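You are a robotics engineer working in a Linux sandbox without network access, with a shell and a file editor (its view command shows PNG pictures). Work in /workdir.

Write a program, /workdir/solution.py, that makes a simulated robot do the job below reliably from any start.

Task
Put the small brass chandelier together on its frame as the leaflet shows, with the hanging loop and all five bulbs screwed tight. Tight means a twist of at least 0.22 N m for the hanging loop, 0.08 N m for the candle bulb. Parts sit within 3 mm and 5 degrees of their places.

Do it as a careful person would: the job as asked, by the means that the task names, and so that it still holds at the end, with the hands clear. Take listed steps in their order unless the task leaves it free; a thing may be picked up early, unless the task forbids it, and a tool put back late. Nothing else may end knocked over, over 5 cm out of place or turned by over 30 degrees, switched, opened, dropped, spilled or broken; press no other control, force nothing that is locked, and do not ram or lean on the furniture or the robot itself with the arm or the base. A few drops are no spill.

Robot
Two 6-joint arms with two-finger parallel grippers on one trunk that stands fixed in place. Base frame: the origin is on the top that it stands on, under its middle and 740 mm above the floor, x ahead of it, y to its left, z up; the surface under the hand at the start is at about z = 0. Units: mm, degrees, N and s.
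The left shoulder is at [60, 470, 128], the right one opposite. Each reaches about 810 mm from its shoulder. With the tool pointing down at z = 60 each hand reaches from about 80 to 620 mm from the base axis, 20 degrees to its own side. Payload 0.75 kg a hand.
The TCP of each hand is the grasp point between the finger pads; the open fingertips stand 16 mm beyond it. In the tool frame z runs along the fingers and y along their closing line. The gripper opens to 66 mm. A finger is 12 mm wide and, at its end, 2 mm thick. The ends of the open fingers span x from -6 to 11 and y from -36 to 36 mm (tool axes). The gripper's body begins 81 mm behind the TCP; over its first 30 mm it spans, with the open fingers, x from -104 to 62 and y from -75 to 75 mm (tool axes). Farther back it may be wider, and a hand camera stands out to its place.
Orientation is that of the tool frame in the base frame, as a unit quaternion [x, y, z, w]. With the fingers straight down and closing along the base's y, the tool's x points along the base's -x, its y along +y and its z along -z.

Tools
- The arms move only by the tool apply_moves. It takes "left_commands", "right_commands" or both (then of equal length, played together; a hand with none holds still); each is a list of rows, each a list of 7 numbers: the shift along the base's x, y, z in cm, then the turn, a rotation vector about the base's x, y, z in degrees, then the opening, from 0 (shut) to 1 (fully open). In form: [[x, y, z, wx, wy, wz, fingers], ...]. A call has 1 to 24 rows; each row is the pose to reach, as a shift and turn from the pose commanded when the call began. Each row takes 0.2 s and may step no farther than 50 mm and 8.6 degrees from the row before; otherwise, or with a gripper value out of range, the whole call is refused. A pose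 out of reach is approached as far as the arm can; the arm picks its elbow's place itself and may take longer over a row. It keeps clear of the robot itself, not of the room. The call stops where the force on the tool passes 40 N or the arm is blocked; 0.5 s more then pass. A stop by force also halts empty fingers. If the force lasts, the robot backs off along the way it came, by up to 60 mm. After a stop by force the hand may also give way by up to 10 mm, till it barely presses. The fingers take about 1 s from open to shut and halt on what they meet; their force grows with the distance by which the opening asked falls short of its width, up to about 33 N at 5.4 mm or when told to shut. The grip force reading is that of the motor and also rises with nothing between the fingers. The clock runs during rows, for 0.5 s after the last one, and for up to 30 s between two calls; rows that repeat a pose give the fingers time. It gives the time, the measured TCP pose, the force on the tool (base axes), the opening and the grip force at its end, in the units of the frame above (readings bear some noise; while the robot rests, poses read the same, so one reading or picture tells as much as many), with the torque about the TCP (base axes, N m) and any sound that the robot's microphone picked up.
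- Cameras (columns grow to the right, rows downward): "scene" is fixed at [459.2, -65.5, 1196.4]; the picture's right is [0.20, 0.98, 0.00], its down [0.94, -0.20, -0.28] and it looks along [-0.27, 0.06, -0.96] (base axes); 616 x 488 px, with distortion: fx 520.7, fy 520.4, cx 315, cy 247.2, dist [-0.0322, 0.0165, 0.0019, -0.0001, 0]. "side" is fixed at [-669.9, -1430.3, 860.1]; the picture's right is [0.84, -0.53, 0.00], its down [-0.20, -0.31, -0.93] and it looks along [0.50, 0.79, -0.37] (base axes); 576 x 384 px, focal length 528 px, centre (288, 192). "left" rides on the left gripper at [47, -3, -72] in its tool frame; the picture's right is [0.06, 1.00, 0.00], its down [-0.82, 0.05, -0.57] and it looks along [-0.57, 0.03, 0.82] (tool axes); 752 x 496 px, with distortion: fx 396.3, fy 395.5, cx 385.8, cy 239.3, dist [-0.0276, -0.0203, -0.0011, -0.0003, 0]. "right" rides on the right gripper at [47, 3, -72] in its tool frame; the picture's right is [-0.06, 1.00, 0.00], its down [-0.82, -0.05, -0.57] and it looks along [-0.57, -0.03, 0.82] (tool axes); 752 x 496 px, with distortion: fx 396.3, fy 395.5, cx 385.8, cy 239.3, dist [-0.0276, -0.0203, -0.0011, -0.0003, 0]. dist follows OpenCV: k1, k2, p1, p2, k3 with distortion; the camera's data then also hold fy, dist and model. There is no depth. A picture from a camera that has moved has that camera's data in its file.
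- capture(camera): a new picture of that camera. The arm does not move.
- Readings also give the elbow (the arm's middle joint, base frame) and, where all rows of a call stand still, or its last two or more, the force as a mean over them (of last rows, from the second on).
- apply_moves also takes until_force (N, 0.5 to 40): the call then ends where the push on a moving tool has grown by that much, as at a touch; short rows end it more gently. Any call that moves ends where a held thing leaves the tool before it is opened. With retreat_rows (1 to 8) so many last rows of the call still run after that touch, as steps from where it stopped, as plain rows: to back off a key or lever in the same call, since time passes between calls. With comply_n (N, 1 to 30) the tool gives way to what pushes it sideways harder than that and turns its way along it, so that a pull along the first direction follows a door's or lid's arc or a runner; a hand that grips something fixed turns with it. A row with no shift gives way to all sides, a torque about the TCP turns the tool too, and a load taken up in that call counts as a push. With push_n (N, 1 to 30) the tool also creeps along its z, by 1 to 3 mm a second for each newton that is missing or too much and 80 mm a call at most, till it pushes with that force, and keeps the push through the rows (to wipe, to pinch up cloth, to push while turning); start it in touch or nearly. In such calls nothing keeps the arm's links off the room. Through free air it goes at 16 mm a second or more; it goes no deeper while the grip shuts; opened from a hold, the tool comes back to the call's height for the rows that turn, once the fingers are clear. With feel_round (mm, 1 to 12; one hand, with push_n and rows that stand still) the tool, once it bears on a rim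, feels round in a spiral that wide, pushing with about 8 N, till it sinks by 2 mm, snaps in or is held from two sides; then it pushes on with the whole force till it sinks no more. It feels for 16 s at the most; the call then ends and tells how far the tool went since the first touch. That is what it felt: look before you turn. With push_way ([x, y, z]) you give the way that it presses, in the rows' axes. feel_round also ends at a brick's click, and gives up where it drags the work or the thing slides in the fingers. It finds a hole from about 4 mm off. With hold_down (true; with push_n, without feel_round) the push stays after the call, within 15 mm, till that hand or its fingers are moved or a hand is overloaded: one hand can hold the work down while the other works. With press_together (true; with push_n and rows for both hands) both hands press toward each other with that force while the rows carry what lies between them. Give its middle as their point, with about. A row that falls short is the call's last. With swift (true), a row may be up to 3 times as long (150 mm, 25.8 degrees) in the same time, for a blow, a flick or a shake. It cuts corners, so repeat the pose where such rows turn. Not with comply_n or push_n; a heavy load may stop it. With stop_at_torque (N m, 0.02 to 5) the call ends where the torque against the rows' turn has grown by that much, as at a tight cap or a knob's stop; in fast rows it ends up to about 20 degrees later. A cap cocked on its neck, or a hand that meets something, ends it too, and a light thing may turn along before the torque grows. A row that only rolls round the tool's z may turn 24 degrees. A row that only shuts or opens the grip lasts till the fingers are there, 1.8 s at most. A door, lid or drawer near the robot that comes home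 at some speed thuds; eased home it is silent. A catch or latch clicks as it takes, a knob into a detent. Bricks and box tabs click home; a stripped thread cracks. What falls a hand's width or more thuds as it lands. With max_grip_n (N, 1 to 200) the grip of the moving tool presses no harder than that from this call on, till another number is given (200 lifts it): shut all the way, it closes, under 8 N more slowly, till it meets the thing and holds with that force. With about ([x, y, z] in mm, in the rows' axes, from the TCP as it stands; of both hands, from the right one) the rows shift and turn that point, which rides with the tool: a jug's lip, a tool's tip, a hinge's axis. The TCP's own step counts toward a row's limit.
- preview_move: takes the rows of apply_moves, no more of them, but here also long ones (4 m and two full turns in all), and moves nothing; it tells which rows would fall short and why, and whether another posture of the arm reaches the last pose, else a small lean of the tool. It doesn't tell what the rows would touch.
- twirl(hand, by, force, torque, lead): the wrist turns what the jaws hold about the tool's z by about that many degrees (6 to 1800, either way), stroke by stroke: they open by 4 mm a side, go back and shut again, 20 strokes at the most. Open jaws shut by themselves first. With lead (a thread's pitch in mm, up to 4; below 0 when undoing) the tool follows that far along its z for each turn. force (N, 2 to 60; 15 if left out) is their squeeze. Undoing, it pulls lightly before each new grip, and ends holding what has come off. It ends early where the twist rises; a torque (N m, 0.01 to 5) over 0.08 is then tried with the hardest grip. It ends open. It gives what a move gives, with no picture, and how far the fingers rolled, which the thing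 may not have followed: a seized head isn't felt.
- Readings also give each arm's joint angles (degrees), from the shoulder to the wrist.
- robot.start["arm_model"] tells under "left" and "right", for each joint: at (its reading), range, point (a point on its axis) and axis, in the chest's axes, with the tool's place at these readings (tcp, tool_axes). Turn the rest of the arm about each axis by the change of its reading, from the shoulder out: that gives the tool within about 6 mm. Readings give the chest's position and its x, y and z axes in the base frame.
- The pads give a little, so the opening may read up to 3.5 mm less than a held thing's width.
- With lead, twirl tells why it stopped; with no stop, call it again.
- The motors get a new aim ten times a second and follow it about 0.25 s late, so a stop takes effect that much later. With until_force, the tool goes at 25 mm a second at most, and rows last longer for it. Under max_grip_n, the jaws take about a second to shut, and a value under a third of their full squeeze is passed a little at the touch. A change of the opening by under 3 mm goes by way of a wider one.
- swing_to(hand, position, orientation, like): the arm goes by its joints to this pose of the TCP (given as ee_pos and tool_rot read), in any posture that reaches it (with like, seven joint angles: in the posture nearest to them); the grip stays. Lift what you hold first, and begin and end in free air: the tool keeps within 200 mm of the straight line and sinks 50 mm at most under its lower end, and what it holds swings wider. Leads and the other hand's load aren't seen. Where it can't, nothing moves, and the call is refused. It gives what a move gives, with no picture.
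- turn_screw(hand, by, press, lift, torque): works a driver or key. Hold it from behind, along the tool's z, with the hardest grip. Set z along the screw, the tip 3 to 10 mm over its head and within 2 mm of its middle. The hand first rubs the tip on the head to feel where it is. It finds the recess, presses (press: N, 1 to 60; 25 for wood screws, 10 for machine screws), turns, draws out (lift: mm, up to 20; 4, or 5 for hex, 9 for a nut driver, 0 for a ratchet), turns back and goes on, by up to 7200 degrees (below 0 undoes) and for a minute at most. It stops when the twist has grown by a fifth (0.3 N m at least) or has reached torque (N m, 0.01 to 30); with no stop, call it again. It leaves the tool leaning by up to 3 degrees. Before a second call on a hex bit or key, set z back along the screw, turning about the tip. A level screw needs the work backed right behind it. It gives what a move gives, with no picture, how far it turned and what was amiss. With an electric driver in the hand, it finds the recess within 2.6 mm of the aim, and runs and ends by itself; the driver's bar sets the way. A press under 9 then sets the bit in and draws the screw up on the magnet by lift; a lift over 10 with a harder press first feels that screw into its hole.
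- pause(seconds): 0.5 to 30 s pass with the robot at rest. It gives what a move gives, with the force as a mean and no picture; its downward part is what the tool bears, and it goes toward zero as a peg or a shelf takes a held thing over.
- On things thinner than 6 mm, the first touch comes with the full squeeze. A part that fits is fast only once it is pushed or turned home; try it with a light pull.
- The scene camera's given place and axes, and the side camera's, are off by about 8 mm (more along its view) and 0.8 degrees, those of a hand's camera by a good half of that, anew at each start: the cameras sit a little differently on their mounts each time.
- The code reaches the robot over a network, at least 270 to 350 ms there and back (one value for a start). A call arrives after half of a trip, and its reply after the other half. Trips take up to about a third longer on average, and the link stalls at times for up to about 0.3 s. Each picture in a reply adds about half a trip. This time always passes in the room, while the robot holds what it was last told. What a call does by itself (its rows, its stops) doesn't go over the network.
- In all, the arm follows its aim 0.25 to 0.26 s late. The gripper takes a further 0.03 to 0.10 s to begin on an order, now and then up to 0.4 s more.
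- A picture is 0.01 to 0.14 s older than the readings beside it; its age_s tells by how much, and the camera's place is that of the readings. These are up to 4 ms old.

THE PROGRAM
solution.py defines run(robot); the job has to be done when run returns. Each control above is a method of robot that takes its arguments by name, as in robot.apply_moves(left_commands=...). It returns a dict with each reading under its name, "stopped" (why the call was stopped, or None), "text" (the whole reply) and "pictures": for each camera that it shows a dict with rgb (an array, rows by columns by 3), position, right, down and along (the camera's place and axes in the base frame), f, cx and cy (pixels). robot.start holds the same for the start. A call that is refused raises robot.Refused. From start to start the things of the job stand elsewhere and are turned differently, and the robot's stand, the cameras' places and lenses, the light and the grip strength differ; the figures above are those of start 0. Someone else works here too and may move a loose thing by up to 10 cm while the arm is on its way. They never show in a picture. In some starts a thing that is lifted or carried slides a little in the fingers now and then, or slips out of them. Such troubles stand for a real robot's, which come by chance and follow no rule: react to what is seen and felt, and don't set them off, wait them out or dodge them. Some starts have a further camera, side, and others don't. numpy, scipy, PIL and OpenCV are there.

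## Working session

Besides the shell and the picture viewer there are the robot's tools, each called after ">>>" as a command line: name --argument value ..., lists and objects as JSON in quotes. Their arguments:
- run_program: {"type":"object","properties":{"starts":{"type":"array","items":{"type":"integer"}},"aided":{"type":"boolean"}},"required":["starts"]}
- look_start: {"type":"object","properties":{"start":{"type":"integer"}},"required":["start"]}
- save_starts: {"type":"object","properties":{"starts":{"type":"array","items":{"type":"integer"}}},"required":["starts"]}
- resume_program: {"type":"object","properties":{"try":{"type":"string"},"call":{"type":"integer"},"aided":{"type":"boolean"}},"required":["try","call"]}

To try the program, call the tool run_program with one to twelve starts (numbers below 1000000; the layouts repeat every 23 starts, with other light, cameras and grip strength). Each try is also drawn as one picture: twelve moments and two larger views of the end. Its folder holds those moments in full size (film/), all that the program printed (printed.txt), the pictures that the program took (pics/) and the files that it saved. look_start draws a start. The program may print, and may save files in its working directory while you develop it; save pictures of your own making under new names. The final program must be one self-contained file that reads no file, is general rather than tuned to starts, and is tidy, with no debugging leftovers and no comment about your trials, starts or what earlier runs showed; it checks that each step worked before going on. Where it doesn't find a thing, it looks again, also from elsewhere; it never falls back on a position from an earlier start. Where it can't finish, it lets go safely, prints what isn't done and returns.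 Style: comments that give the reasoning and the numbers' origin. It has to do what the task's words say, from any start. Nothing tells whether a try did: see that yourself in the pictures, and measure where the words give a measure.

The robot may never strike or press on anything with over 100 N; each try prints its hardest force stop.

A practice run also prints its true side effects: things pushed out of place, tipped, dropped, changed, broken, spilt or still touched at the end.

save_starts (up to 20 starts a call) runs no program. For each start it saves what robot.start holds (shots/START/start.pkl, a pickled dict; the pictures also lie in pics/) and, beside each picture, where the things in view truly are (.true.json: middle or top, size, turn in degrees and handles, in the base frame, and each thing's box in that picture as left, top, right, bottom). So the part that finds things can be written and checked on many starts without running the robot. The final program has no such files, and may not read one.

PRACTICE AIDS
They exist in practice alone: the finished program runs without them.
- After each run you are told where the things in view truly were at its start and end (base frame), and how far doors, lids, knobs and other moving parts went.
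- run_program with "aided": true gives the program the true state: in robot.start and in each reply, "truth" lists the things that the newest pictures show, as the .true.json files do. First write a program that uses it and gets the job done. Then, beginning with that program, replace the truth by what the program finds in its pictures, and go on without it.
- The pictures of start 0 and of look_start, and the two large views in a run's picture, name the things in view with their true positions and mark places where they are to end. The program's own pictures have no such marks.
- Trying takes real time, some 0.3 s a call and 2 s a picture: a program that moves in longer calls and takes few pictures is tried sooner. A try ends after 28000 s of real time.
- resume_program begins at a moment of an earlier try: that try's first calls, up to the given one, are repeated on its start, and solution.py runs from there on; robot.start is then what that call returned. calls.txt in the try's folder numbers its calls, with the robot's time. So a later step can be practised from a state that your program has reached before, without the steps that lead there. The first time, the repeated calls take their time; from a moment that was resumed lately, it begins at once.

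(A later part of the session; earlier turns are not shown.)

```bash
cd /workdir; cat src/50_arm* src/60_plan*
```

```text
# -------------------------------------------------------------------- arms

# Friction lets each joint trail its aim by about this much (degrees). The aim is set that far ahead.
PLAY = np.array([0.11, 0.55, 0.42, 0.11, 0.16, 0.12])
FULL_WIDTH = 66.0
# How far each error of an arm may be from zero: foot shift and lean, joint zeros, camera shift and turn.
ERROR_SPREAD = np.array([5, 5, 5, 0.4, 0.4, 0.7, 0.7, 0.7, 2, 2, 3, 4.5, 4.5, 4.5, 0.45, 0.45, 0.45])


def hold_up(q):
    """The aim at which the soft joints rest at q under the arm's weight (fitted to aims and readings)."""
    upper, fore, roll, bend = np.radians([q[..., 1] + 11, q[..., 1] + q[..., 2], q[..., 3], q[..., 4]])
    sin, cos, none = np.sin, np.cos, 0 * upper
    return q - np.stack([none, 0.75 * sin(upper) + 0.5 * sin(fore), 0.5 * sin(fore), -0.55 * sin(fore) * sin(roll) * sin(bend),
                         0.3 * (sin(fore) * cos(roll) * cos(bend) + cos(fore) * sin(bend)), none], -1)


class Arm:
    """One arm. Its readings are off by up to a centimetre and some degrees, but in a fixed way;
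    error holds what is known of that, and all poses here are the true ones."""

    def __init__(self, robot, hand):
        self.robot, self.hand = robot, hand
        self.error = NO_ERROR
        self.opening = 1.0
        self.held = self.held_width = None
        self.take(robot.start)
        self.aim = hold_up(self.q)
        self.mount = inv(self.reading) @ camera_pose(robot.start["pictures"][hand])
        self.view = self.develop(robot.start["pictures"][hand])  # tells what the open fingers leave free

    def take(self, reply):
        self.reply = reply
        self.reading = read_pose(self.hand, reply)
        # The pose is read more finely than the joints, but tells them only away from a straight elbow or wrist.
        coarse, fine = read_joints(self.hand, reply), inverse(self.hand, self.reading)
        self.q = fine if abs(fine - coarse).max() < 0.5 else coarse
        self.width = reply[self.hand + "_grip_width"]
        self.force = np.array(reply.get(self.hand + "_mean force", reply[self.hand + "_wrist_force"]))
        self.moment = np.array(reply[self.hand + "_moment"])

    def true(self, q, error):
        """Turns a pose as read at the joint angles q into the true one."""
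        return forward(self.hand, q, error) @ inv(forward(self.hand, q))

    @property
    def tool(self):
        return self.true(self.q, self.error) @ self.reading

    def lens(self, error):
        """The camera's true pose in the tool frame."""
        return moved(self.mount, error[11:])

    def joints_for(self, T):
        return inverse(self.hand, T, self.error)

    def send(self, aims, **options):
        """Takes the joints' aim through these values, one a row. Returns why it stopped, or None."""
        for first in range(0, len(aims), 24):
            before, self.aim = self.aim, aims[first:first + 24][-1]
            start, *targets = forward(self.hand, np.array([before, *aims[first:first + 24]]))
            steps = [between(start, T) for T in targets]
            rows = [[*map(float, step[:3] / 10), *map(float, step[3:]), float(self.opening)] for step in steps]
            try:
                self.take(self.robot.apply_moves(**{self.hand + "_commands": rows}, **options))
            except self.robot.Refused as refusal:
                self.aim = before
                raise Trouble(f"a move of the {self.hand} arm was refused: {refusal}")
            stopped = self.reply["stopped"] or ("out of reach" if "out of reach" in self.reply["text"] else None)
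            if stopped:
                self.aim = hold_up(self.q)
                self.wait(1)  # fingers that have lost their part need that long to show it
            if self.held and self.width < self.held_width / 2:
                thing, self.held = self.held, None
                thing.T = self.tool @ thing.in_hand
                raise Lost(thing)
            if stopped:
                return stopped

    def wait(self, seconds):
        self.take(self.robot.pause(seconds=seconds))

    def glide(self, aims, speed=40, **options):
        """Takes the aim along a chain of values, at most speed mm and 8 degrees a row."""
        chain = [self.aim]
        for aim in aims:
            chain += list(np.linspace(chain[-1], aim, int(abs(aim - chain[-1]).max() / 0.1) + 2)[1:])
        T = forward(self.hand, np.array(chain))
        cost = np.maximum(np.linalg.norm(np.diff(T[:, :3, 3], axis=0), axis=1) / speed,
                          np.linalg.norm(np.diff(T[:, :3, :3], axis=0), axis=(1, 2)) / (2 ** 0.5 * np.radians(8)))
        cost = np.r_[0, np.cumsum(cost)]
        rows = np.searchsorted(cost, np.linspace(0, cost[-1], int(cost[-1]) + 2)[1:-1])
        return self.send([chain[k] for k in rows] + [chain[-1]] * 2, **options)

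    def follow(self, path, speed=40, touching=False, **options):
        """Goes along a path of joint angles, which ends in free air unless touching is set."""
        lead, aims = np.clip(self.aim - hold_up(self.q), -PLAY, PLAY), []
        for a, b in zip([self.q, *path], path):
            lead = lead + (PLAY * np.sign(b - a) - lead) * np.clip(abs(b - a) / 0.2 - 0.3, 0, 1)
            aims.append(hold_up(b) + lead)
        stopped = self.glide(aims, speed, **options)
        if not touching:
            # A free joint rests within its play of the aim; any more is an error of the reckoned aim.
            self.aim = hold_up(self.q) + np.clip(self.aim - hold_up(self.q), -PLAY, PLAY)
        return stopped

    def straight(self, goal, start=None):
        """Joint path on which the tool goes straight to the pose goal."""
        start = self.tool if start is None else start
        step = between(start, goal)
        count = int(max(np.linalg.norm(step[:3]) / 10, np.linalg.norm(step[3:]) / 3)) + 1
        return self.joints_for(np.array([moved(start, step * k / count) for k in range(1, count + 1)]))

    def settle(self, goal, within=0.7, point=np.zeros(3), tries=5):
        """Corrects in free air till a point that rides with the tool is that near its goal."""
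        for _ in range(tries):
            off = np.linalg.norm(put(goal, point[None]) - put(self.tool, point[None]))
            near = off < within and np.linalg.norm(between(self.tool, goal)[3:]) < max(0.8, within)
            if near or self.follow([self.joints_for(goal)]):
                return

    def grip(self, width, force=200):
        """Sets the fingers to a width; 0 shuts them, with at most the given force."""
        self.opening = min(1.0, width / FULL_WIDTH)
        self.send([self.aim], max_grip_n=force)

    def shut(self, force):
        self.grip(0, force)
        self.wait(0.5)

    def relax(self):
        """Takes the aim back to where the hand is, so that it presses on nothing."""
        self.glide([hold_up(self.q)], speed=15)

    def feel_round(self):
        """Presses down, and spirals outward if the held part bears on a rim."""
        self.send([self.aim] * 2, push_n=6, feel_round=4, push_way=[0, 0, -1])
        self.aim = hold_up(self.q)

    def picture(self):
        shot = self.robot.capture(camera=self.hand)["pictures"][self.hand]
        return self.develop(shot)

    def develop(self, shot):
        """A picture of the hand's camera, with its true pose and without the fingers."""
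        picture = Picture(shot)
        picture.arm, picture.q, picture.reading = self, self.q, picture.given @ inv(self.mount)
        picture.T = self.camera(picture, self.error)
        for side in (-1, 1):
            corners = (FINGER + [0, self.width / 2, 0]) * [1, side, 1]
            picture.blank(put(picture.T @ inv(self.lens(self.error)), corners), 4)
        return picture

    def camera(self, picture, error):
        return self.true(picture.q, error) @ picture.reading @ self.lens(error)


# ---------------------------------------------------------------- planning
# The arm is a set of balls (x, y, z, radius), the room a cloud of points on all surfaces.

def row(start, end, count, radius):
    return np.c_[np.linspace(start, end, count), np.full(count, radius)]


# One finger (y outward from its pad) tapers from 10 x 2 mm at its end to 60 x 22 mm at its root.
FINGER_BALLS = np.vstack([row([x0, y, z], [x1, y, z], n, r) for z, x0, x1, y, n, r in (
    (14, -1, 6, 1.5, 3, 2), (8, -3, 7, 2.5, 3, 3), (0, -5, 7, 4, 3, 4), (-10, -9, 9, 6, 3, 5.5),
    (-22, -13, 10, 9, 3, 7.5), (-36, -17, 13, 12, 3, 10), (-52, -22, 17, 15, 3, 12), (-68, -14, 10, 15, 2, 13))])
BODY_BALLS = np.vstack([
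    row([-18, -62, -94], [-18, 62, -94], 6, 21), row([14, -62, -94], [14, 62, -94], 6, 21),  # the fingers' rail
    row([-90, -15, -116], [-90, 15, -116], 2, 27), row([-62, -15, -122], [-62, 15, -122], 2, 27),  # bracket
    row([-5, 0, -125], [0, 0, -200], 4, 38), [[50, 0, -80, 15], [36, 0, -95, 15]]])  # motors, camera
FOREARM_BALLS = row([0, 0, -300], [0, 0, -35], 8, 38)
UPPER_ARM_BALLS = row([-60, 0, -230], [-45, 0, 0], 7, 38)
# The robot's own fixed parts: the foot of an arm, and the mast, which leans away from the work.
ARM_FOOT = Lathe([(0, 0), (105, 0), (105, 8), (70, 10), (70, 80), (55, 85), (55, 165), (0, 165)])
MAST = Lathe([(0, 0), (54, 0), (54, 50), (42, 55), (35, 120), (10, 200), (10, 600), (0, 600)])
ROBOT_FIXED = np.vstack([MAST.skin[::3], *[ARM_FOOT.skin[::4] + SHOULDER[hand] * [1, 1, 0] for hand in HANDS]])
# The robot refuses to take a hand nearer to an arm's foot than about this (mapped with preview_move).
FOOT_GUARD = Lathe([(0, 0), (117, 0), (117, 85), (66, 87), (66, 200), (0, 200)])
GUARDS = np.vstack([FOOT_GUARD.skin[::3] + SHOULDER[hand] * [1, 1, 0] for hand in HANDS])
# The arms stay near the table: there is a wall behind it and other work to its left.
FAR_BOUND, LEFT_BOUND, RIGHT_BOUND = 680.0, 700.0, -850.0


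def reachable(q):
    return ((q > JOINT_LOW) & (q < JOINT_HIGH)).all(-1)


def arm_balls(arm, q, width):
    """Middles and radii of the balls of hand, forearm and upper arm, at joint angles q (n, 6)."""
    T = links(arm.hand, q, arm.error)
    finger = FINGER_BALLS + [0, width / 2, 0, 0]
    hand = np.vstack([finger, finger * [1, -1, 1, 1], BODY_BALLS])
    return [(put(U, balls[:, :3]), balls[:, 3]) for U, balls in ((T[5], hand), (T[2], FOREARM_BALLS),
                                                                 (T[1], UPPER_ARM_BALLS))]


class Room:
    """What an arm has to keep clear of. floor: the height below which anything may be."""

    def __init__(self, arm, other_balls, clouds, floor):
        self.arm, self.floor = arm, floor
        shell = unit(grid(*[(-1, 0, 1)] * 3))
        for middles, radii in other_balls:
            clouds = [*clouds, (middles[0, :, None] + (radii[:, None, None] + 15) * shell).reshape(-1, 3)]
        self.tree = cKDTree(np.vstack([*clouds, ROBOT_FIXED, GUARDS]), compact_nodes=False)

    def gap(self, middles, radii, limit):
        """Least gap between the room and each set of balls, up to limit."""
        x, y, z = np.moveaxis(middles, -1, 0)
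        gaps = np.minimum(np.min([FAR_BOUND - x, LEFT_BOUND - y, y - RIGHT_BOUND, z - self.floor], 0) - radii, limit).min(1)
        for k in (radii < 14, radii >= 14):
            if k.any():
                far = self.tree.query(middles[:, k], distance_upper_bound=limit + radii[k].max())[0]
                gaps = np.minimum(gaps, (far - radii[k]).min(1))
        return gaps

    def clearance(self, q, width, load=None, limit=25):
        """Least gap at each of the joint angles q (n, 6), -99 out of reach. load: points that ride with the tool."""
        gaps = np.full(len(q), -99.0)
        ok = reachable(q)
        if ok.any():
            hand, forearm, upper = arm_balls(self.arm, q[ok], width)
            found = [self.gap(*hand, limit), self.gap(*forearm, limit)]
            # The hand against its own upper arm, and its bracket against its own forearm. The arm
            # knows itself well, so a fifth of the usual gap will do.
            for some, other, spare in ((slice(0, None, 3), upper, 0), (slice(-10, -6), forearm, 22)):
                apart = np.linalg.norm(hand[0][:, some, None] - other[0][:, None], axis=-1)
                found.append(5 * ((apart - hand[1][some, None] - other[1]).min((1, 2)) + spare))
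            if load is not None:
                points = put(forward(self.arm.hand, q[ok], self.arm.error), load)
                found.append(self.gap(points, np.full(len(load), 2.0), limit))
            gaps[ok] = np.min(found, 0)
        return gaps

    def route(self, goal, width, load, rng, margin=20):
        """A joint path from where the arm is to the joint angles goal, by the shortest free chain of
        waypoints that are strewn above both ends and toward the shoulder."""
        arm = self.arm
        ends = np.array([np.clip(arm.q, JOINT_LOW + 0.1, JOINT_HIGH - 0.1), goal])
        end_gaps = self.clearance(ends, width, load, margin + 2)
        end_places = forward(arm.hand, ends, arm.error)

        def free(a, b, margin):
            q = np.linspace(a, b, int(abs(b - a).max() / 1.5) + 2)
            places = forward(arm.hand, q, arm.error)[:, None, :3, 3]
            # Near its ends the path may be as tight as the ends are.
            need = (end_gaps - 2 + 0.2 * np.linalg.norm(places - end_places[:, :3, 3], axis=2)).min(1)
            return (self.clearance(q, width, load, margin) >= np.minimum(need, margin)).all()

        if free(*ends, margin):
            return [goal]
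        for count, wide, margin in ((60, 1, margin), (150, 2, margin), (250, 2, margin / 2)):
            T = end_places[rng.integers(2, size=count)]
            steps = rng.normal(size=(count, 6)) * rng.random((count, 1)) * [60, 60, 0, 4, 4, 30] * wide
            steps[:, :2] += (SHOULDER[arm.hand] - T[:, :3, 3])[:, :2] * 0.6 * rng.random((count, 1)) ** 2
            steps[:, 2] = rng.uniform(0, 260, count)
            q = arm.joints_for(np.array([moved(U, step) for U, step in zip(T, steps)]))
            q = np.clip(q, JOINT_LOW + 1, JOINT_HIGH - 1)
            nodes = np.vstack([ends, q[self.clearance(q, width, load, margin) >= min(margin, end_gaps.min())]])
            cost = np.linalg.norm((nodes[:, None] - nodes) * [2, 2, 2, 1, 1, 0.5], axis=2) + 10
            tried = set()
            for _ in range(4 * count):
                before = dijkstra(cost, indices=1, return_predecessors=True)[1]
                if before[0] < 0:
                    break
                chain = [0]
                while chain[-1] != 1:
                    chain.append(before[chain[-1]])
                for i, j in zip(chain, chain[1:]):
                    if (i, j) not in tried and not free(nodes[i], nodes[j], margin):
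                        cost[i, j] = cost[j, i] = 0
                        break
                    tried.add((i, j))
                else:
                    return list(nodes[chain[1:]])
        raise Trouble(f"the {arm.hand} arm finds no free way")


def hand_pose(yaw, pitch):
    """The tool pointing down, then tipped forward by pitch toward the compass direction yaw.
    Its camera is then behind and under it."""
    return spin(2, yaw) @ spin(1, 180 - np.asarray(pitch))
```

```bash
cd /workdir; cat src/70_site* src/75_search*
```

```text
# ------------------------------------------------------------ the workplace

class Thing:
    def __init__(self, kind, T):
        self.kind, self.shape, self.T = kind, SHAPES[kind], T
        self.in_hand = self.picked_from = self.place = None


class Site:
    """What is known of the workplace, and the ways of looking at it and moving about in it."""

    def __init__(self, robot):
        self.robot = robot
        self.rng = np.random.default_rng(0)
        self.left, self.right = self.arms = [Arm(robot, hand) for hand in HANDS]
        self.frame = self.first_frame = None
        self.frame_fixed = False
        self.sightings = []
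        self.things = []
        self.floor = 0.0

    # -- moving

    def other(self, arm):
        return self.right if arm is self.left else self.left

    def parked(self, arm):
        """Joint angles that take the arm up and aside, out of the way of the other one."""
        side = np.sign(SHOULDER[arm.hand][1])
        return inverse(arm.hand, pose([230, 400 * side, 340]) @ hand_pose(-20 * side, 25))

    def room(self, arm, without=None, other_q=None):
        """The arm's surroundings but for one thing, with the other arm parked or at other_q."""
        clouds = [put(thing.T, thing.shape.skin) for thing in self.things if thing not in (arm.held, without)]
        if self.frame is not None:
            clouds.append(put(self.frame, FRAME.skin))
        other = self.other(arm)
        other_q = self.parked(other) if other_q is None else other_q
        return Room(arm, arm_balls(other, other_q[None], other.width), clouds, self.floor)

    def load(self, arm):
        return None if arm.held is None else put(arm.held.in_hand, arm.held.shape.skin[::12])

    def margin(self, arm):
        """The gap kept in free moves; wide while the arm's errors are little known."""
        return 20 if sum(picture.arm is arm for picture, _, _ in self.sightings) > 2 else 35

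    def travel(self, arm, q):
        """Takes the arm through free air to the joint angles q."""
        for _ in range(3):
            room = self.room(arm, other_q=self.other(arm).q)
            stopped = arm.follow(room.route(q, arm.width, self.load(arm), self.rng, self.margin(arm)))
            if stopped and stopped != "out of reach":
                raise Trouble(f"the {arm.hand} arm was stopped: {stopped}")
            if np.linalg.norm(arm.tool[:3, 3] - forward(arm.hand, q, arm.error)[:3, 3]) < 12:
                return
        raise Trouble(f"the {arm.hand} arm does not get where it should")

    def park(self, arm):
        if abs(arm.q - self.parked(arm)).max() > 5:
            self.travel(arm, self.parked(arm))
        if arm.opening < 1 and not arm.held:
            arm.grip(FULL_WIDTH)

    def park_both(self):
        for arm in sorted(self.arms, key=lambda arm: -abs(arm.tool[1, 3])):
            self.park(arm)

    # -- finding the frame, and the arms' errors by it

    def overviews(self):
        """Pictures of the table's middle, as many as are asked for: by the fixed cameras, then by each hand."""
        self.park_both()
        for camera in [name for name in ("scene", "side") if name in self.robot.start["pictures"]]:
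            picture = Picture(self.robot.capture(camera=camera)["pictures"][camera])
            picture.robot = self.body()
            yield picture
        for arm, side in zip(self.arms, (1, -1)):
            self.travel(arm, arm.joints_for(pose([190, 150 * side, 360]) @ hand_pose(-50 * side, -5)))
            picture = arm.picture()
            picture.robot = self.body(arm)
            self.park(arm)
            yield picture

    def find_frame(self):
        """Tries the frame at every place within the arms' reach; it looks the same every 72 degrees.
        Returns the picture that shows it."""
        tile = poses(grid(span(48, 4), span(48, 4), [0], [0], [0], [0]))
        for picture in self.overviews():
            # A hand's camera is nearer and may be turned by some degrees, which shows as a lean of the frame.
            blur, lean, reaches = (1.2, 0.1, (4, 3, 3, 2)) if picture.arm is None else (2.5, 4, range(12, 1, -1))
            found = []
            for x, y, yaw in grid([200, 300, 400, 500], span(100, 100), span(32, 8)):
                T = pose([x, y, 0], [0, 0, yaw])
                score = match(picture, FRAME, T, tile @ T, blur)[0]
                found.append((score.max(), tile[score.argmax()] @ T))
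            T = max(found, key=lambda pair: pair[0])[1]
            fit = Fit([picture], FRAME, T, T, [10, 10, 4 * lean, lean, lean, 5], reaches)
            note("overview", fit.T[:3, 3], between(np.eye(4), fit.T)[3:], fit.seen, fit.share)  #DBG
            if fit.share > 0.55 and fit.hits > 80:
                self.frame = self.first_frame = pose([*fit.T[:2, 3], 0], [0, 0, between(np.eye(4), fit.T)[5]])
                return picture
        raise Trouble("the frame is not found")

    def blockers(self, but=None):
        for arm in self.arms:
            if arm.held:
                arm.held.T = arm.tool @ arm.held.in_hand
        return [(thing.shape, thing.T) for thing in self.things if thing is not but]

    def sight_frame(self, picture):
        """Measures the frame in a hand's picture and learns the arm's errors from that."""
        arm, T = picture.arm, self.frame
        known = sum(other.arm is arm for other, _, _ in self.sightings)
        others = self.blockers()
        if known < 5:
            # The camera may still be turned by some degrees from where it is thought to be.
            doubt = 7 if known == 0 else 4
            steps = grid([0], [0], span(12, 12), span(doubt, 0.6), span(doubt, 0.6), span(doubt, 2.3))
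            tries = picture.T @ poses(steps) @ inv(picture.T) @ T
            T = tries[match(picture, FRAME, T, tries, 2.5, others)[0].argmax()]
        reaches = (10, 8, 6, 5, 4, 3, 3) if known < 5 else (6, 4, 3, 3)
        fit = Fit([picture], FRAME, T, picture.T, [15, 15, 15, 5, 5, 5], reaches, others, guess=self.frame)
        if fit.hits < 120 or fit.share < 0.6:
            return False
        self.sightings.append((picture.bare(), inv(picture.T) @ fit.T, np.linalg.cholesky(fit.sureness).T))
        self.calibrate(arm)
        picture.T = arm.camera(picture, arm.error)
        return True

    def calibrate(self, arm):
        """The errors of the arm, and at first the frame's place, that best explain all sightings of the frame."""
        arms = [arm] if self.frame_fixed else self.arms

        def frame(x):
            return self.frame if self.frame_fixed else moved(self.first_frame, np.r_[x[-3:-1], 0, 0, 0, x[-1]])

        def misfit(x):
            errors = dict(zip(arms, x[:-3].reshape(-1, len(NO_ERROR))))
            out = [x / np.r_[np.tile(ERROR_SPREAD, len(arms)), 15, 15, 2]]
            for picture, seen, weight in self.sightings:
                if picture.arm in errors:
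                    off = weight @ between(np.eye(4), inv(picture.arm.camera(picture, errors[picture.arm])) @ frame(x) @ inv(seen))
                    out.append(off / (1 + off @ off / 25) ** 0.25)  # a wrong sighting must not spoil the rest
            return np.concatenate(out)

        x = np.r_[np.concatenate([one.error for one in arms]), between(self.first_frame, self.frame)[[0, 1, 5]]]
        x = least_squares(misfit, x, method="lm", max_nfev=8 * len(x)).x
        self.frame = frame(x)
        for one, error in zip(arms, x[:-3].reshape(-1, len(NO_ERROR))):
            one.error = error

    # -- looking

    def body(self, but=None):
        """The robot as sets of balls, but for the hand of one arm."""
        return [(ROBOT_FIXED, 10.0)] + [(middles[0], radii) for arm in self.arms
                                        for middles, radii in arm_balls(arm, arm.q[None], arm.width)[arm is but:]]

    def look(self, arm, picture=None):
        picture = picture or arm.picture()
        picture.robot = self.body(arm)
        picture.sighted = self.sight_frame(picture)
        return picture

    def outlooks(self, arm, points, count=1500):
        """Free poses of the arm: their joint angles, the camera's place, and which points it sees from there."""
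        rng = self.rng
        T = hand_pose(rng.uniform(-180, 180, count), rng.uniform(-35, 35, count)) @ spin(0, rng.uniform(-20, 20, count))
        lens = arm.lens(arm.error)
        aim = points[rng.integers(len(points), size=count)] + rng.normal(size=(count, 3)) * [40, 40, 0]
        T[:, :3, 3] = aim - (T @ lens)[:, :3, 2] * rng.uniform(170, 450, (count, 1)) - (T @ lens)[:, :3, 3]
        q = arm.joints_for(T)
        keep = (self.room(arm).clearance(q, arm.width, self.load(arm), 45) > self.margin(arm)) & (abs(T[:, 0, 3] - 330) < 230)
        cameras = T[keep] @ lens
        view = arm.view
        return q[keep], cameras[:, :3, 3], view.shows(put(view.T @ inv(cameras), points))

    def learn_arm(self, arm, count=5):
        """Looks at the frame from postures that differ as much as they can."""
        points = put(self.frame, FRAME.skin[::200])
        q, _, seen = self.outlooks(arm, points, 4000)
        q = q[seen.mean(1) > min(0.7, np.quantile(seen.mean(1), 0.8))]
        used, pictures = [arm.q], []
        for _ in range(2 * count):
            apart = np.linalg.norm((q[:, None] - used) * [1.5, 1.5, 1.5, 1, 1, 0.5], axis=2)
            used.append(q[(apart.min(1) - 0.4 * apart[:, -1]).argmax()])
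            self.travel(arm, used[-1])
            pictures.append(self.look(arm))
            if sum(picture.sighted for picture in pictures) == count:
                return pictures
        raise Trouble(f"the {arm.hand} camera does not see the frame")



# -------------------------------------------------------- finding the parts

STOCK = {"bulb": 5, "column": 1, "crown": 1, "loop": 1, "sleeve": 5}
TALLEST = SHAPES["leaflet"].skin[:, 2].max()  # of all on the table
# Points over the part of the table that a hand can reach.
TABLE = grid(np.arange(0, 560, 50.0), span(500, 50), [25.0])
TABLE = TABLE[cKDTree(ROBOT_FIXED[:, :2]).query(TABLE[:, :2])[0] > 10]


def tipped(kind, tilts, yaws):
    """Poses in which the part rests on the table, tipped by these angles and with its middle over the origin."""
    shape, out = SHAPES[kind], []
    for T in spin(0, np.array(tilts, float)):
        x, y, _ = put(T, shape.middle[None])[0]
        out.extend(spin(2, yaws) @ pose([-x, -y, -put(T, shape.skin)[:, 2].min()]) @ T)
    return np.array(out)


HALF_TURN, FULL_TURN = np.arange(0, 180, 15.0), np.arange(0, 360, 15.0)
STANDING = {"bulb": pose([0, 0, 8])[None], "column": pose()[None], "crown": pose()[None],
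            "loop": spin(2, HALF_TURN), "sleeve": pose()[None]}
# The tilts are those of the long sides of each part's convex outline.
LYING = {"bulb": tipped("bulb", [80], FULL_TURN), "column": tipped("column", [85, 101], FULL_TURN),
         "crown": tipped("crown", [55], FULL_TURN), "loop": tipped("loop", [101], FULL_TURN),
         "sleeve": tipped("sleeve", [90], HALF_TURN)}


def likely(pictures, shape, rests, points, step, count):
    """The poses near the points at which the edges in the pictures best follow the shape's outline,
    with their scores, best first. rests: the ways it may stand or lie; step: the search grid's."""
    shifts = grid(span(12 * step, step), span(12 * step, step), [0], [0], [0], [0])
    tile, found = poses(shifts), []
    for x, y in points[0, :2] + np.unique(np.round((points - points[0])[:, :2] / (25 * step)), axis=0) * 25 * step:
        near = [picture for picture in pictures if picture.shows(shifts[::4, :3] + [x, y, shape.middle[2]]).any()]
        for T in pose([x, y, 0]) @ rests if near else ():
            tries = tile @ T
            score, seen = np.sum([match(picture, shape, T, tries, 1 + step / 3) for picture in near], 0)
            score = score / (seen + 1)  # what few pictures show counts less
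            for _ in range(3):
                k = score.argmax()
                found.append((score[k], tries[k]))
                score[np.linalg.norm(shifts - shifts[k], axis=1) < 8 * step] = 0
    best = []
    for score, T in sorted(found, key=lambda pair: -pair[0]):
        if len(best) < count and all(np.linalg.norm((T - U)[:2, 3]) > 8 * step for _, U in best):
            best.append((score, T))
    return best


class Search(Site):
    def uncluttered(self, picture):
        """The picture without the robot, the frame and what is on it, and the leaflet."""
        out = picture.twin()
        out.blank_balls(put(self.frame, FRAME.skin[::3]), 4.0)
        for middles, radii in picture.robot:
            out.blank_balls(middles, radii)
        for thing in self.things:
            if thing.place or thing.kind == "leaflet":
                out.blank(put(thing.T, thing.shape.skin[::5]), 2)
        return out

    def look_over(self, arm, points, most):
        """Takes pictures till each of the points has been seen from three sides."""
        q, eyes, seen = self.outlooks(arm, points)
        sight = eyes[:, None] - points
        worth = seen * np.clip(1.6 - np.linalg.norm(sight, axis=2) / 450, 0, 1)
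        need, pictures = np.full(len(points), 2.2), []
        while len(q) and len(pictures) < most and (need > 0).mean() > 0.1:
            gain = worth @ need.clip(0) ** 2
            k = (gain / (1 + np.linalg.norm(q - arm.q, axis=1) / 600)).argmax()
            self.travel(arm, q[k])
            pictures.append(self.look(arm))
            shown = self.uncluttered(pictures[-1]).shows(points)
            need -= worth[k] * np.where(shown, 1, 0.3)
            # Looking again along nearly the same line tells little more.
            worth = worth * np.where(seen[k] & ((unit(sight) * unit(sight[k])).sum(2) > np.cos(np.radians(18))), 0.2, 1)
        return pictures

    def look_round(self, points, most):
        """Each hand looks over those of the points that lie on its side."""
        pictures = []
        self.park_both()
        for arm in self.arms:
            own = points[points[:, 1] * SHOULDER[arm.hand][1] >= 0]
            if len(own) > len(points) / 5:
                pictures += self.look_over(arm, own, most)
                self.park(arm)
        return pictures

    def find_leaflet(self, pictures=()):
        """It stands beyond the frame's middle, turned more or less to the robot."""
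        shape, points = SHAPES["leaflet"], TABLE[(TABLE[:, 0] > 400) & (abs(TABLE[:, 1]) < 400)]
        for _ in range(3):
            if pictures:
                views = [self.uncluttered(picture) for picture in pictures]
                score, T = likely(views, shape, spin(2, span(48, 4) - 90), points + [50, 0, 0], 8, 1)[0]
                fit = Fit(pictures, shape, T, T, [20, 20, 0.1, 0.1, 0.1, 4], (8, 6, 4), [(FRAME, self.frame)])
                note("leaflet", score, fit.T[:2, 3], np.degrees(np.arctan2(fit.T[1, 0], fit.T[0, 0])), fit.seen, fit.share)  #DBG
                if fit.share > 0.65 and fit.hits > 150:
                    self.things.append(Thing("leaflet", fit.T))
                    return self.things[-1]
            self.floor = TALLEST
            pictures = [*pictures, *self.look_round(points + [0, 0, 100], 3)]
            self.floor = 0.0
        raise Trouble("the leaflet is not found")

    def middle(self, thing):
        return put(thing.T, thing.shape.middle[None])[0]

    def missing(self):
        counts = {kind: count - sum(thing.kind == kind for thing in self.things) for kind, count in STOCK.items()}
        return {kind: count for kind, count in counts.items() if count > 0}

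    def refit(self, pictures, thing):
        """Fits a thing that rests on the table; only one that lies may be tilted otherwise than thought."""
        tilt = 0.3 if thing.T[2, 2] > 0.9 else 5
        return Fit(pictures, thing.shape, thing.T, pose(self.middle(thing)), [4, 4, 0.2 + tilt / 3, tilt, tilt, 15],
                   (5, 4, 3, 3, 3), [(FRAME, self.frame), *self.blockers(thing)])

    def seek(self, pictures, views, rests, points):
        """Adds those of the missing parts that rest near the points in one of these ways."""
        fits = []
        for kind in self.missing():
            shape = SHAPES[kind]
            for score, T in likely(views, shape, rests[kind], points, 3, STOCK[kind] + 3):
                if score > 0.15:
                    for score, T in likely(views, shape, rests[kind], put(T, shape.middle[None]), 1, 1):
                        fits.append((self.refit(pictures, Thing(kind, T)), kind, score))
        for fit, kind, score in sorted(fits, key=lambda found: -found[0].share):
            thing = Thing(kind, fit.T)
            apart = all(np.linalg.norm(self.middle(thing) - self.middle(other)) > 22 for other in self.things
                        if other.kind in STOCK)
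            # Of a true part's outline over four fifths lie on edges, of a chance likeness under two thirds.
            if fit.share > 0.66 and fit.hits > 35 and score > 0.22 and apart and kind in self.missing():
                note("found", kind, self.middle(thing), "up", thing.T[2, 2], "score", score, fit.seen, fit.share)  #DBG
                self.add(thing, views)
            elif apart and fit.share > 0.45:  #DBG
                note("  not", kind, self.middle(thing), "up", thing.T[2, 2], "score", score, fit.seen, fit.share)  #DBG

    def add(self, thing, views):
        self.things.append(thing)
        for view in views:
            view.blank(put(thing.T, thing.shape.skin[::5]), 0)

    def identify(self, pictures, points):
        """Forgets the loose things that the pictures no longer show, and seeks those that are missing."""
        views = [self.uncluttered(picture) for picture in pictures]
        for thing in [thing for thing in self.things if not thing.place and thing.kind != "leaflet"]:
            fit = self.refit(pictures, thing)
            if fit.seen > 60 and fit.share < 0.45:
                note("gone", thing.kind, thing.T[:3, 3], fit.seen, fit.share)  #DBG
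                self.things.remove(thing)
        self.seek(pictures, views, STANDING, points)
        bulbs = [thing.T[:3, 3] for thing in self.things if thing.kind == "bulb" and not thing.place and thing.T[2, 2] > 0.9]
        if bulbs and not any(thing.kind == "holder" for thing in self.things):
            for _, T in likely(views, SHAPES["holder"], spin(2, span(90, 3)), np.mean(bulbs, 0)[None], 3, 1):
                fit = self.refit(pictures, Thing("holder", T))
                note("holder", fit.T[:3, 3], fit.seen, fit.share)  #DBG
                if fit.share > 0.5:
                    self.add(Thing("holder", fit.T), views)
        self.seek(pictures, views, LYING, points)

    def survey(self, near=None):
        """Looks for all missing parts, first near a point if one is given, then everywhere and from new sides."""
        pictures = []
        for reach in (150, 300, np.inf, np.inf) if near is not None else (np.inf,) * 3:
            points = TABLE if near is None else TABLE[np.linalg.norm((TABLE - near)[:, :2], axis=1) < reach]
            self.park_both()
            self.floor = SHAPES["bulb"].skin[:, 2].max() + 10  # the tallest loose part, in its holder
            pictures = pictures[-14:] + self.look_round(points, 7)
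            self.floor = 0.0
            for picture in pictures:
                picture.T = picture.arm.camera(picture, picture.arm.error)
            self.frame_fixed = True
            self.identify(pictures, points)
            if not self.missing():
                return
        raise Trouble("not found: " + ", ".join(self.missing()))

    def begin(self):
        """Finds the frame, learns the arms' errors and finds all else on the table."""
        self.floor = TALLEST
        overview, pictures = self.find_frame(), []
        for arm in self.arms:
            pictures += self.learn_arm(arm)
            self.park(arm)
        for picture in pictures:
            picture.T = picture.arm.camera(picture, picture.arm.error)
        overview.T = self.frame @ inv(self.first_frame) @ overview.T
        note("frame", self.frame[:3, 3], [int(picture.sighted) for picture in pictures])  #DBG
        self.find_leaflet([overview, *pictures])
        self.survey()
```

```bash
cd /workdir; cat src/80_hands*
```

```text
# ---------------------------------------------------------- handling a part

YAWS = np.arange(-180, 180, 7.5)
# How a part is gripped: at which height over its foot, how far along the fingers, how wide it is
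# there, with what force, the hand's best pitch, and from which sides. At 45 degrees the hand's
# camera looks level and sees both the part's foot and what it is to go on; from higher up it sees
# a part's rim as an ellipse, which tells its tilt.
Grip = namedtuple("Grip", "height depth width force pitch yaws")
GRIPS = {"column": Grip(28, 6, 45, 200, 45, YAWS), "crown": Grip(18, 6, 51, 200, 35, YAWS),
         "loop": Grip(34, 1, 6.6, 200, 45, (-180, 0)), "sleeve": Grip(40, 6, 24, 20, 30, YAWS),
         "bulb": Grip(46, 6, 34, 15, 20, YAWS)}
# Grips that serve only to set the loop down elsewhere, when it stands and when it lies.
BY_RING, BY_FOOT = Grip(34, 1, 37.5, 200, 45, (-90, 90)), Grip(10, 7, 22, 200, 50, (-90, 90))
# How a part is screwed: the thread's lead, the hand's pitches to choose from, the grip, the twist
# that counts as tight, and the opening on the way back. The twist is twice the one asked for,
# since the joints' friction shows in its reading; the grip lets the fingers slip soon beyond it.
Thread = namedtuple("Thread", "lead pitches force twist opening")
THREADS = {"loop": Thread(1.5, (45, 50, 55), 26, 0.45, 66), "bulb": Thread(2.54, (0, 10, 20, 30, 45), 25, 0.22, 56)}
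FIRST_TURN, LAST_TURN = 60, 15  # to start a thread, and to try whether it is tight


class Place:
    """Where a part goes: its pose when it is home, and the heights of its foot when it meets the
    stem or socket and when it will sink no farther without being turned."""

    def __init__(self, name, kind, seat, mouth, rest):
        self.name, self.kind, self.seat, self.mouth, self.rest = name, kind, seat, mouth, rest
        self.thing, self.done, self.tried = None, False, []

    def at(self, z):
        return raised(self.seat, z - self.seat[2, 3])


def grip_on(how, yaw, pitch, shallower=0):
    """The tool's pose in the frame of the part that it grips."""
    return pose([0, 0, how.height]) @ hand_pose(yaw, pitch) @ pose([-1, 0, -how.depth - shallower])


def open_for(width):
    return min(FULL_WIDTH, max(width, 24) + 22)


def raised(T, height):
    return pose([0, 0, height]) @ T


def drawn_back(tool, share=1.0):
    """The tool on its way from a grip: back along the fingers, and a little up."""
    return raised(tool, 15 * share) @ pose([0, 0, -55 * share])


def rate(room, tools, width):
    """How good each chain of tool poses (a list of arrays of poses) is: clear of things and of the
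    joints' ends. Below 0 it can't be done."""
    q = room.arm.joints_for(np.stack(tools, -3))
    slack = np.minimum(q - JOINT_LOW, JOINT_HIGH - q).min((-1, -2))
    ok = (slack > 1) & (abs(np.diff(q, axis=-2)).max((-1, -2)) < 70)
    gap = np.full(ok.shape, -99.0)
    gap[ok] = room.clearance(q[ok].reshape(-1, 6), width, limit=14).reshape(-1, len(tools)).min(1)
    return np.where(gap > 2, gap + 0.3 * np.minimum(slack, 25), -99)


def rate_pick(room, tools, how):
    """The same for reaching in to these grips and lifting, or the other way round."""
    way = [drawn_back(tools), drawn_back(tools, 0.5), tools, raised(tools, 25), raised(tools, 50)]
    return rate(room, way, open_for(how.width))


class Hands(Search):
    """Picking a part up, putting it on and screwing it down."""

    # -- choosing a grip

    def rate_place(self, arm, place, in_hand):
        """Rates, for each of YAWS, putting on a part that is held so (in_hand may be an array of poses)."""
        def tool(z, turn=0):
            return place.at(z) @ spin(2, YAWS - turn) @ inv(in_hand)[..., None, :, :]

        turns = np.linspace(0, FIRST_TURN, 4) if place.kind in THREADS else [0]
        chain = [tool(place.mouth + 25), tool(place.mouth), *[tool(place.rest, turn) for turn in turns]]
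        chain += [drawn_back(chain[-1], 0.5), drawn_back(chain[-1])]
        return rate(self.room(arm), chain, open_for(GRIPS[place.kind].width))

    def picks(self, arm, place, how, pitches):
        """The ways for the arm to pick up a part for the place: the part, its pose, and grips with
        their scores, a row for each pitch."""
        for thing in [thing for thing in self.things if thing.kind == place.kind and not thing.place]:
            room = self.room(arm, thing)
            # A sleeve goes on either way up. A shallow grip is less firm, but keeps the fingertips
            # off the table beside a part that lies, and off the arm's foot.
            flip = pose(thing.shape.middle) @ spin(0, 180) @ pose(-thing.shape.middle)
            for T in [thing.T, thing.T @ flip] if thing.kind == "sleeve" and thing.T[2, 2] < 0.9 else [thing.T]:
                for shallower in (0, 5):
                    grips = grip_on(how, how.yaws, pitches[:, None], shallower)
                    score = rate_pick(room, T @ grips, how) - shallower
                    for failed in place.tried:  # within some 25 degrees of a grip that came to nothing
                        score -= 20 * (np.linalg.norm((T @ grips - failed)[..., :3, :] * [100, 100, 100, 1], axis=(2, 3)) < 60)
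                    yield thing, T, grips, score

    def choose_grip(self, place):
        """The arm, part, its pose and the grip with which it is best both picked up and put in this place."""
        how, pitches, best = GRIPS[place.kind], span(65, 5.0), (-50, None)
        for arm in self.arms:
            placing = self.rate_place(arm, place, inv(grip_on(how, 0, pitches))).max(1) - 0.15 * abs(pitches - how.pitch)
            for thing, T, grips, score in self.picks(arm, place, how, pitches[placing > -50]):
                score = score + placing[placing > -50, None]
                if score.max(initial=-99) > best[0]:
                    best = score.max(), (arm, thing, T, grips.reshape(-1, 4, 4)[score.argmax()])
        if best[1]: note("GRIP", place.name, best[1][0].hand, best[1][2][:3, 3], "up", best[1][2][2, 2], "pitch", angle_between(best[1][3][:3, 2], -UP) * -np.sign(best[1][3][2, 0]), "depth", put(inv(best[1][3]), np.array([[0, 0, how.height]]))[0, 2], "score", best[0])  #DBG
        return best[1]

    def free_spots(self, arm, thing):
        """The three places with most room for a part in the part of the table that the arm reaches best."""
        spots = grid(np.arange(60, 440, 30.0), span(420, 30), [thing.shape.size])
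        spots = spots[abs(np.linalg.norm((spots - SHOULDER[arm.hand])[:, :2], axis=1) - 300) < 70]
        spots = spots[np.argsort(-self.room(arm, thing).tree.query(spots)[0])[:3]]
        return spots * [1, 1, 0]

    def shift_part(self, place):
        """Sets a part that no hand can bring straight to its place down where there is room: upright
        if it can stand, else with its top toward the arm."""
        how, best = GRIPS[place.kind], (-50, None)
        for loop in [thing for thing in self.things if thing.kind == place.kind == "loop"]:
            how = BY_RING if loop.T[2, 2] > 0.9 else BY_FOOT
        for arm in self.arms:
            for thing, T, grips, score in self.picks(arm, place, how, span(120, 10.0)):
                order = np.argsort(-score.ravel())[:min(40, (score > -50).sum())]
                grips, score = grips.reshape(-1, 4, 4)[order], score.ravel()[order]
                as_it_lies = pose(-self.middle(thing) * [1, 1, 0]) @ T
                rests = np.vstack([spin(2, FULL_TURN) @ U for U in [as_it_lies, pose()][:1 if place.kind == "bulb" else 2]])
                for spot in self.free_spots(arm, thing) if len(grips) else ():
                    goals = pose(spot) @ rests
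                    merit = 15 * goals[:, :3, 2] @ (unit(SHOULDER[arm.hand] - spot) + 2 * UP)
                    total = score + rate_pick(self.room(arm, thing), goals[:, None] @ grips, how)
                    total = np.where(total > -50, total + merit[:, None], -99)
                    i, j = np.unravel_index(total.argmax(), total.shape)
                    if total[i, j] > best[0]:
                        best = total[i, j], (arm, thing, T, grips[j]), goals[i]
        if best[1] is None:
            raise Trouble(f"neither hand finds a grip on the {place.kind}")
        arm, thing = best[1][:2]
        note("SHIFT", arm.hand, best[1][2][:3, 3], "up", best[1][2][2, 2], "pitch", angle_between(best[1][3][:3, 2], -UP) * -np.sign(best[1][3][2, 0]), "to", best[2][:3, 3], best[2][:3, 2], best[0])  #DBG
        self.pick(place, how, *best[1])
        thing.picked_from = best[2]
        self.put_back(arm)

    # -- picking up

    def spot(self, arm, thing):
        """Measures a part anew from close by, and tells whether it is there."""
        picture, others = arm.picture(), [(FRAME, self.frame), *self.blockers(thing)]
        pivot = pose(self.middle(thing))
        tries = pivot @ poses(grid(span(6, 1.5), span(6, 1.5), span(4.5, 1.5), [0], [0], [0])) @ inv(pivot) @ thing.T
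        starts = thing.T, tries[match(picture, thing.shape, thing.T, tries, 2.5, others)[0].argmax()]
        fit = max([Fit([picture], thing.shape, T, pivot, [4, 4, 2, 1, 1, 5], (8, 6, 4, 3, 3), others, guess=thing.T)
                   for T in starts], key=lambda fit: fit.hits)
        note(" spot", between(thing.T, fit.T), fit.seen, round(fit.share, 2), picture=picture, T=fit.T, thing=thing)  #DBG
        there = fit.share > 0.45 and fit.hits > 25
        if there:
            thing.T = fit.T
        return there

    def measure_held(self, arm, picture):
        """Measures how the part sits in the fingers. It may have slid along the pads and swung between them."""
        thing, tool = arm.held, picture.T @ inv(arm.lens(arm.error))
        guess, pivot = tool @ thing.in_hand, tool @ pose([1, 0, GRIPS[thing.kind].depth])
        shifts = pivot @ poses(grid(span(7.5, 1.5), span(3, 0.75), span(7.5, 1.5), [0], [0], [0])) @ inv(pivot)
        starts = [shifts[match(picture, thing.shape, T, shifts @ T, 2.5)[0].argmax()] @ T
                  for T in pivot @ spin(1, span(20, 4)) @ inv(pivot) @ guess]

        def slide(fit):
            return between(np.eye(4), inv(pivot) @ fit.T @ inv(guess) @ pivot)

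        # Of fits that are about as good, the one with the least slide is the likeliest.
        fit = max([Fit([picture], thing.shape, T, pivot, [3, 1.5, 3, 1, 2, 3], (8, 6, 4, 3, 3)) for T in [guess, *starts]],
                  key=lambda fit: fit.share - 0.012 * np.linalg.norm(slide(fit)))
        note(" held", slide(fit), fit.seen, round(fit.share, 2), picture=picture, T=fit.T, thing=thing)  #DBG
        thing.in_hand = inv(tool) @ fit.T
        if fit.share < 0.4:
            raise Trouble(f"the {thing.kind} does not sit in the fingers as it should")

    def reach_for(self, arm, thing, tool, width):
        """Takes the open fingers round a part; tool() gives their pose from what is known of the part.
        A loose one is looked at twice on the way, as someone may move it at any time."""
        self.park(self.other(arm))
        self.travel(arm, arm.joints_for(drawn_back(tool())))
        arm.grip(width)
        if not self.spot(arm, thing) and not thing.place:
            raise Lost(thing)
        arm.follow(arm.straight(tool()), speed=15)
        there = self.spot(arm, thing) or thing.place
        if there:
            arm.settle(tool(), 1.2)
        if not there or np.linalg.norm(between(arm.tool, tool())[:3]) > 5:
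            self.withdraw(arm)
            raise Trouble(f"the {arm.hand} hand does not get to the {thing.kind}") if there else Lost(thing)

    def withdraw(self, arm):
        arm.follow(arm.straight(drawn_back(arm.tool)), speed=15)

    def pick(self, place, how, arm, thing, T, grip):
        thing.T = T
        place.tried.append(T @ grip)
        self.reach_for(arm, thing, lambda: thing.T @ grip, open_for(how.width))
        arm.shut(how.force)
        note(" shut", arm.width, between(thing.T @ grip, arm.tool))  #DBG
        if not -4 < arm.width - how.width < 3:
            self.let_go(arm)
            raise Lost(thing)
        thing.in_hand, thing.picked_from = inv(arm.tool) @ thing.T, thing.T
        arm.held, arm.held_width = thing, arm.width
        arm.follow(arm.straight(raised(arm.tool, 50)), speed=15)
        self.measure_held(arm, arm.picture())

    def let_go(self, arm):
        arm.relax()
        arm.held = None
        arm.grip(open_for(arm.width + 1))
        self.withdraw(arm)

    def put_back(self, arm):
        """Sets the held part down where it was picked up."""
        thing = arm.held
        tool = thing.picked_from @ inv(thing.in_hand)
        self.travel(arm, arm.joints_for(raised(tool, 50)))
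        arm.follow(arm.straight(raised(tool, 20)), speed=15)
        arm.settle(raised(tool, 18))
        arm.follow(arm.straight(raised(tool, -2)), speed=5, touching=True)
        thing.T = thing.picked_from
        self.let_go(arm)

    # -- putting on

    def put_on(self, arm, place):
        """Takes the held part to its place, lowers it till it rests, starts its thread if it has one, and lets go."""
        thing, seat = arm.held, place.seat
        score = self.rate_place(arm, place, thing.in_hand)
        if score.max() < 0:
            raise Trouble(f"the {arm.hand} hand can't bring the {thing.kind} to its place")
        yaw = YAWS[(np.roll(score, 1) + 10 * score + np.roll(score, -1)).argmax()]

        def tool(z, turn=0):
            return raised(seat, z - place.seat[2, 3]) @ spin(2, yaw - turn) @ inv(thing.in_hand)

        def height():
            return (arm.tool @ thing.in_hand)[2, 3] - seat[2, 3] + place.seat[2, 3]

        def tell(tag):  #DBG
            F = arm.tool @ thing.in_hand; note("  ", tag, np.r_[(F - seat)[:2, 3], height() - place.mouth], "tilt", F[:2, 2] * 57.3, "F", arm.force, "w", arm.width)  #DBG

        self.travel(arm, arm.joints_for(tool(place.mouth + 25)))
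        for _ in range(5):
            arm.follow(arm.straight(tool(place.mouth + 14)), speed=10)
            picture = arm.picture()
            self.measure_held(arm, picture)
            self.sight_frame(picture)
            # What is left of the arm's errors at this very place shows as a small shift of the frame.
            fit = Fit([picture], FRAME, self.frame, place.at(place.mouth), [1, 1, 1, 0.3, 0.3, 0.3], (4, 3, 2), self.blockers())
            seat = fit.T @ inv(self.frame) @ place.seat
            note(" local", between(place.seat, seat), fit.seen, round(fit.share, 2), picture=picture, T=fit.T)  #DBG
            arm.follow(arm.straight(tool(place.mouth + 5)), speed=10)
            arm.settle(tool(place.mouth + 4), 0.6, thing.in_hand[:3, 3])
            tell("over")  #DBG
            arm.follow(arm.straight(tool(place.mouth - 8)), speed=5, touching=True)
            tell("down")  #DBG
            if height() > place.mouth - 3:
                arm.feel_round()
                tell("felt")  #DBG
            if place.kind in THREADS:
                # Turned a little under light pressure, a part that has taken the thread resists a pull.
                arm.follow(arm.straight(tool(place.rest - 5)), speed=5, touching=True)
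                arm.follow(arm.joints_for(tool(place.rest - 5, np.linspace(0, FIRST_TURN, 15))), touching=True)
                low = height()
                tell("turned")  #DBG
                arm.follow(arm.straight(tool(low + 10, FIRST_TURN)), speed=5, touching=True)
                tell("pulled")  #DBG
                if height() < low + 4:
                    break
            elif height() < place.mouth - 3:
                arm.follow(arm.straight(tool(place.rest - 4)), speed=10, touching=True)
                tell("home")  #DBG
                if height() < place.rest + 15:  # if it binds this far down, it slides home once it is let go
                    break
        else:
            arm.follow(arm.straight(tool(place.mouth + 25)), speed=10)
            raise Trouble(f"the {thing.kind} does not go on")
        thing.place, place.thing = place, thing
        thing.T = place.at(place.rest) @ spin(2, yaw - FIRST_TURN)
        self.let_go(arm)

    # -- screwing

    def choose_stroke(self, place):
        """The arm that can give the part the longest clockwise turn: that angle, and the hand's yaw and pitch at its start."""
        best = (0, None)
        for arm in sorted(self.arms, key=lambda arm: -abs(arm.q - self.parked(arm)).max()):
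            room = self.room(arm, place.thing)
            for pitch in THREADS[place.kind].pitches:
                low, high = (place.at(z) @ grip_on(GRIPS[place.kind], YAWS, pitch) for z in (place.seat[2, 3], place.rest))
                free = rate(room, [low, np.roll(high, 1, 0)], FULL_WIDTH) > 7
                starts = np.flatnonzero(rate(room, [high, drawn_back(high, 0.5), drawn_back(high)], FULL_WIDTH) > 0)
                for first in starts:
                    angle = 7.5 * np.argmin(np.r_[np.roll(free[::-1], first + 1), False])
                    # Another pitch or the other arm has to be clearly better.
                    if angle > best[0] + (0 if best[1] is arm and best[3] == pitch else 15):
                        best = (angle, arm, YAWS[first], pitch)
        if best[0] < 3 * LAST_TURN:
            raise Trouble(f"neither hand has room to turn the {place.kind}")
        note(" stroke", best[0], best[1].hand, *best[2:])  #DBG
        return best

    def screw(self, place):
        """Turns the part stroke by stroke till it is tight."""
        thing, kind, thread = place.thing, place.kind, THREADS[place.kind]
        angle, arm, first, pitch = self.choose_stroke(place)
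        last = first - angle + LAST_TURN

        def tool(yaw):
            return place.at(np.clip(thing.T[2, 3], place.seat[2, 3], place.rest)) @ grip_on(GRIPS[kind], yaw, pitch)

        def sweep(start, end, **options):
            return arm.follow(arm.joints_for(tool(np.linspace(start, end, int(abs(end - start) / 4) + 2)[1:])), **options)

        def yaw_of(T):
            """The yaw of a hand that closes along T's y."""
            x, y, _ = place.seat[:3, :3].T @ T[:3, 1]
            return (np.degrees(np.arctan2(-x, y)) - last + 20) % 360 + last - 20

        def tight(yaw):
            """Turns on in small steps. One high reading may be chance, so it takes two."""
            high = 0
            for turn in range(3, LAST_TURN + 1, 3):
                sweep(yaw, yaw - turn, touching=True)
                note("   try", turn, arm.moment * 100, arm.width, yaw_of(arm.tool) - yaw)  #DBG
                high += arm.moment[2] > thread.twist
                if high == 2:
                    return True

        # The fingers take the loop's ring by its flat sides; shutting, they turn it the last few degrees.
        yaw = min(first, (yaw_of(thing.T) - last) % 180 + last) if kind == "loop" else first
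        self.reach_for(arm, thing, lambda: tool(yaw), thread.opening)
        turns = (place.rest - place.seat[2, 3]) / thread.lead
        for _ in range(int(1.6 * turns * 360 / (first - last)) + 4):
            arm.shut(thread.force)
            note("  shut", arm.width, between(tool(yaw), arm.tool), arm.moment * 100)  #DBG
            if arm.width > GRIPS[kind].width + 3 and tight(yaw):
                break
            stopped = sweep(yaw, last, touching=True, stop_at_torque=0.6 * thread.twist)
            start, yaw = yaw, yaw_of(arm.tool)
            note("  swept", start, yaw, between(tool(yaw), arm.tool), arm.force, arm.moment * 100, arm.width)  #DBG
            if (stopped or arm.moment[2] > 0.6 * thread.twist) and tight(yaw):
                break
            thing.T = raised(thing.T, -thread.lead * (start - yaw) / 360)
            arm.relax()
            arm.grip(thread.opening)
            sweep(yaw_of(arm.tool), first)
            yaw = first
            arm.settle(tool(yaw), 2)
        else:
            self.let_go(arm)
            raise Trouble(f"the {kind} does not get tight")
        thing.T = place.seat @ spin(2, yaw_of(arm.tool))
        self.let_go(arm)
        return arm
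```

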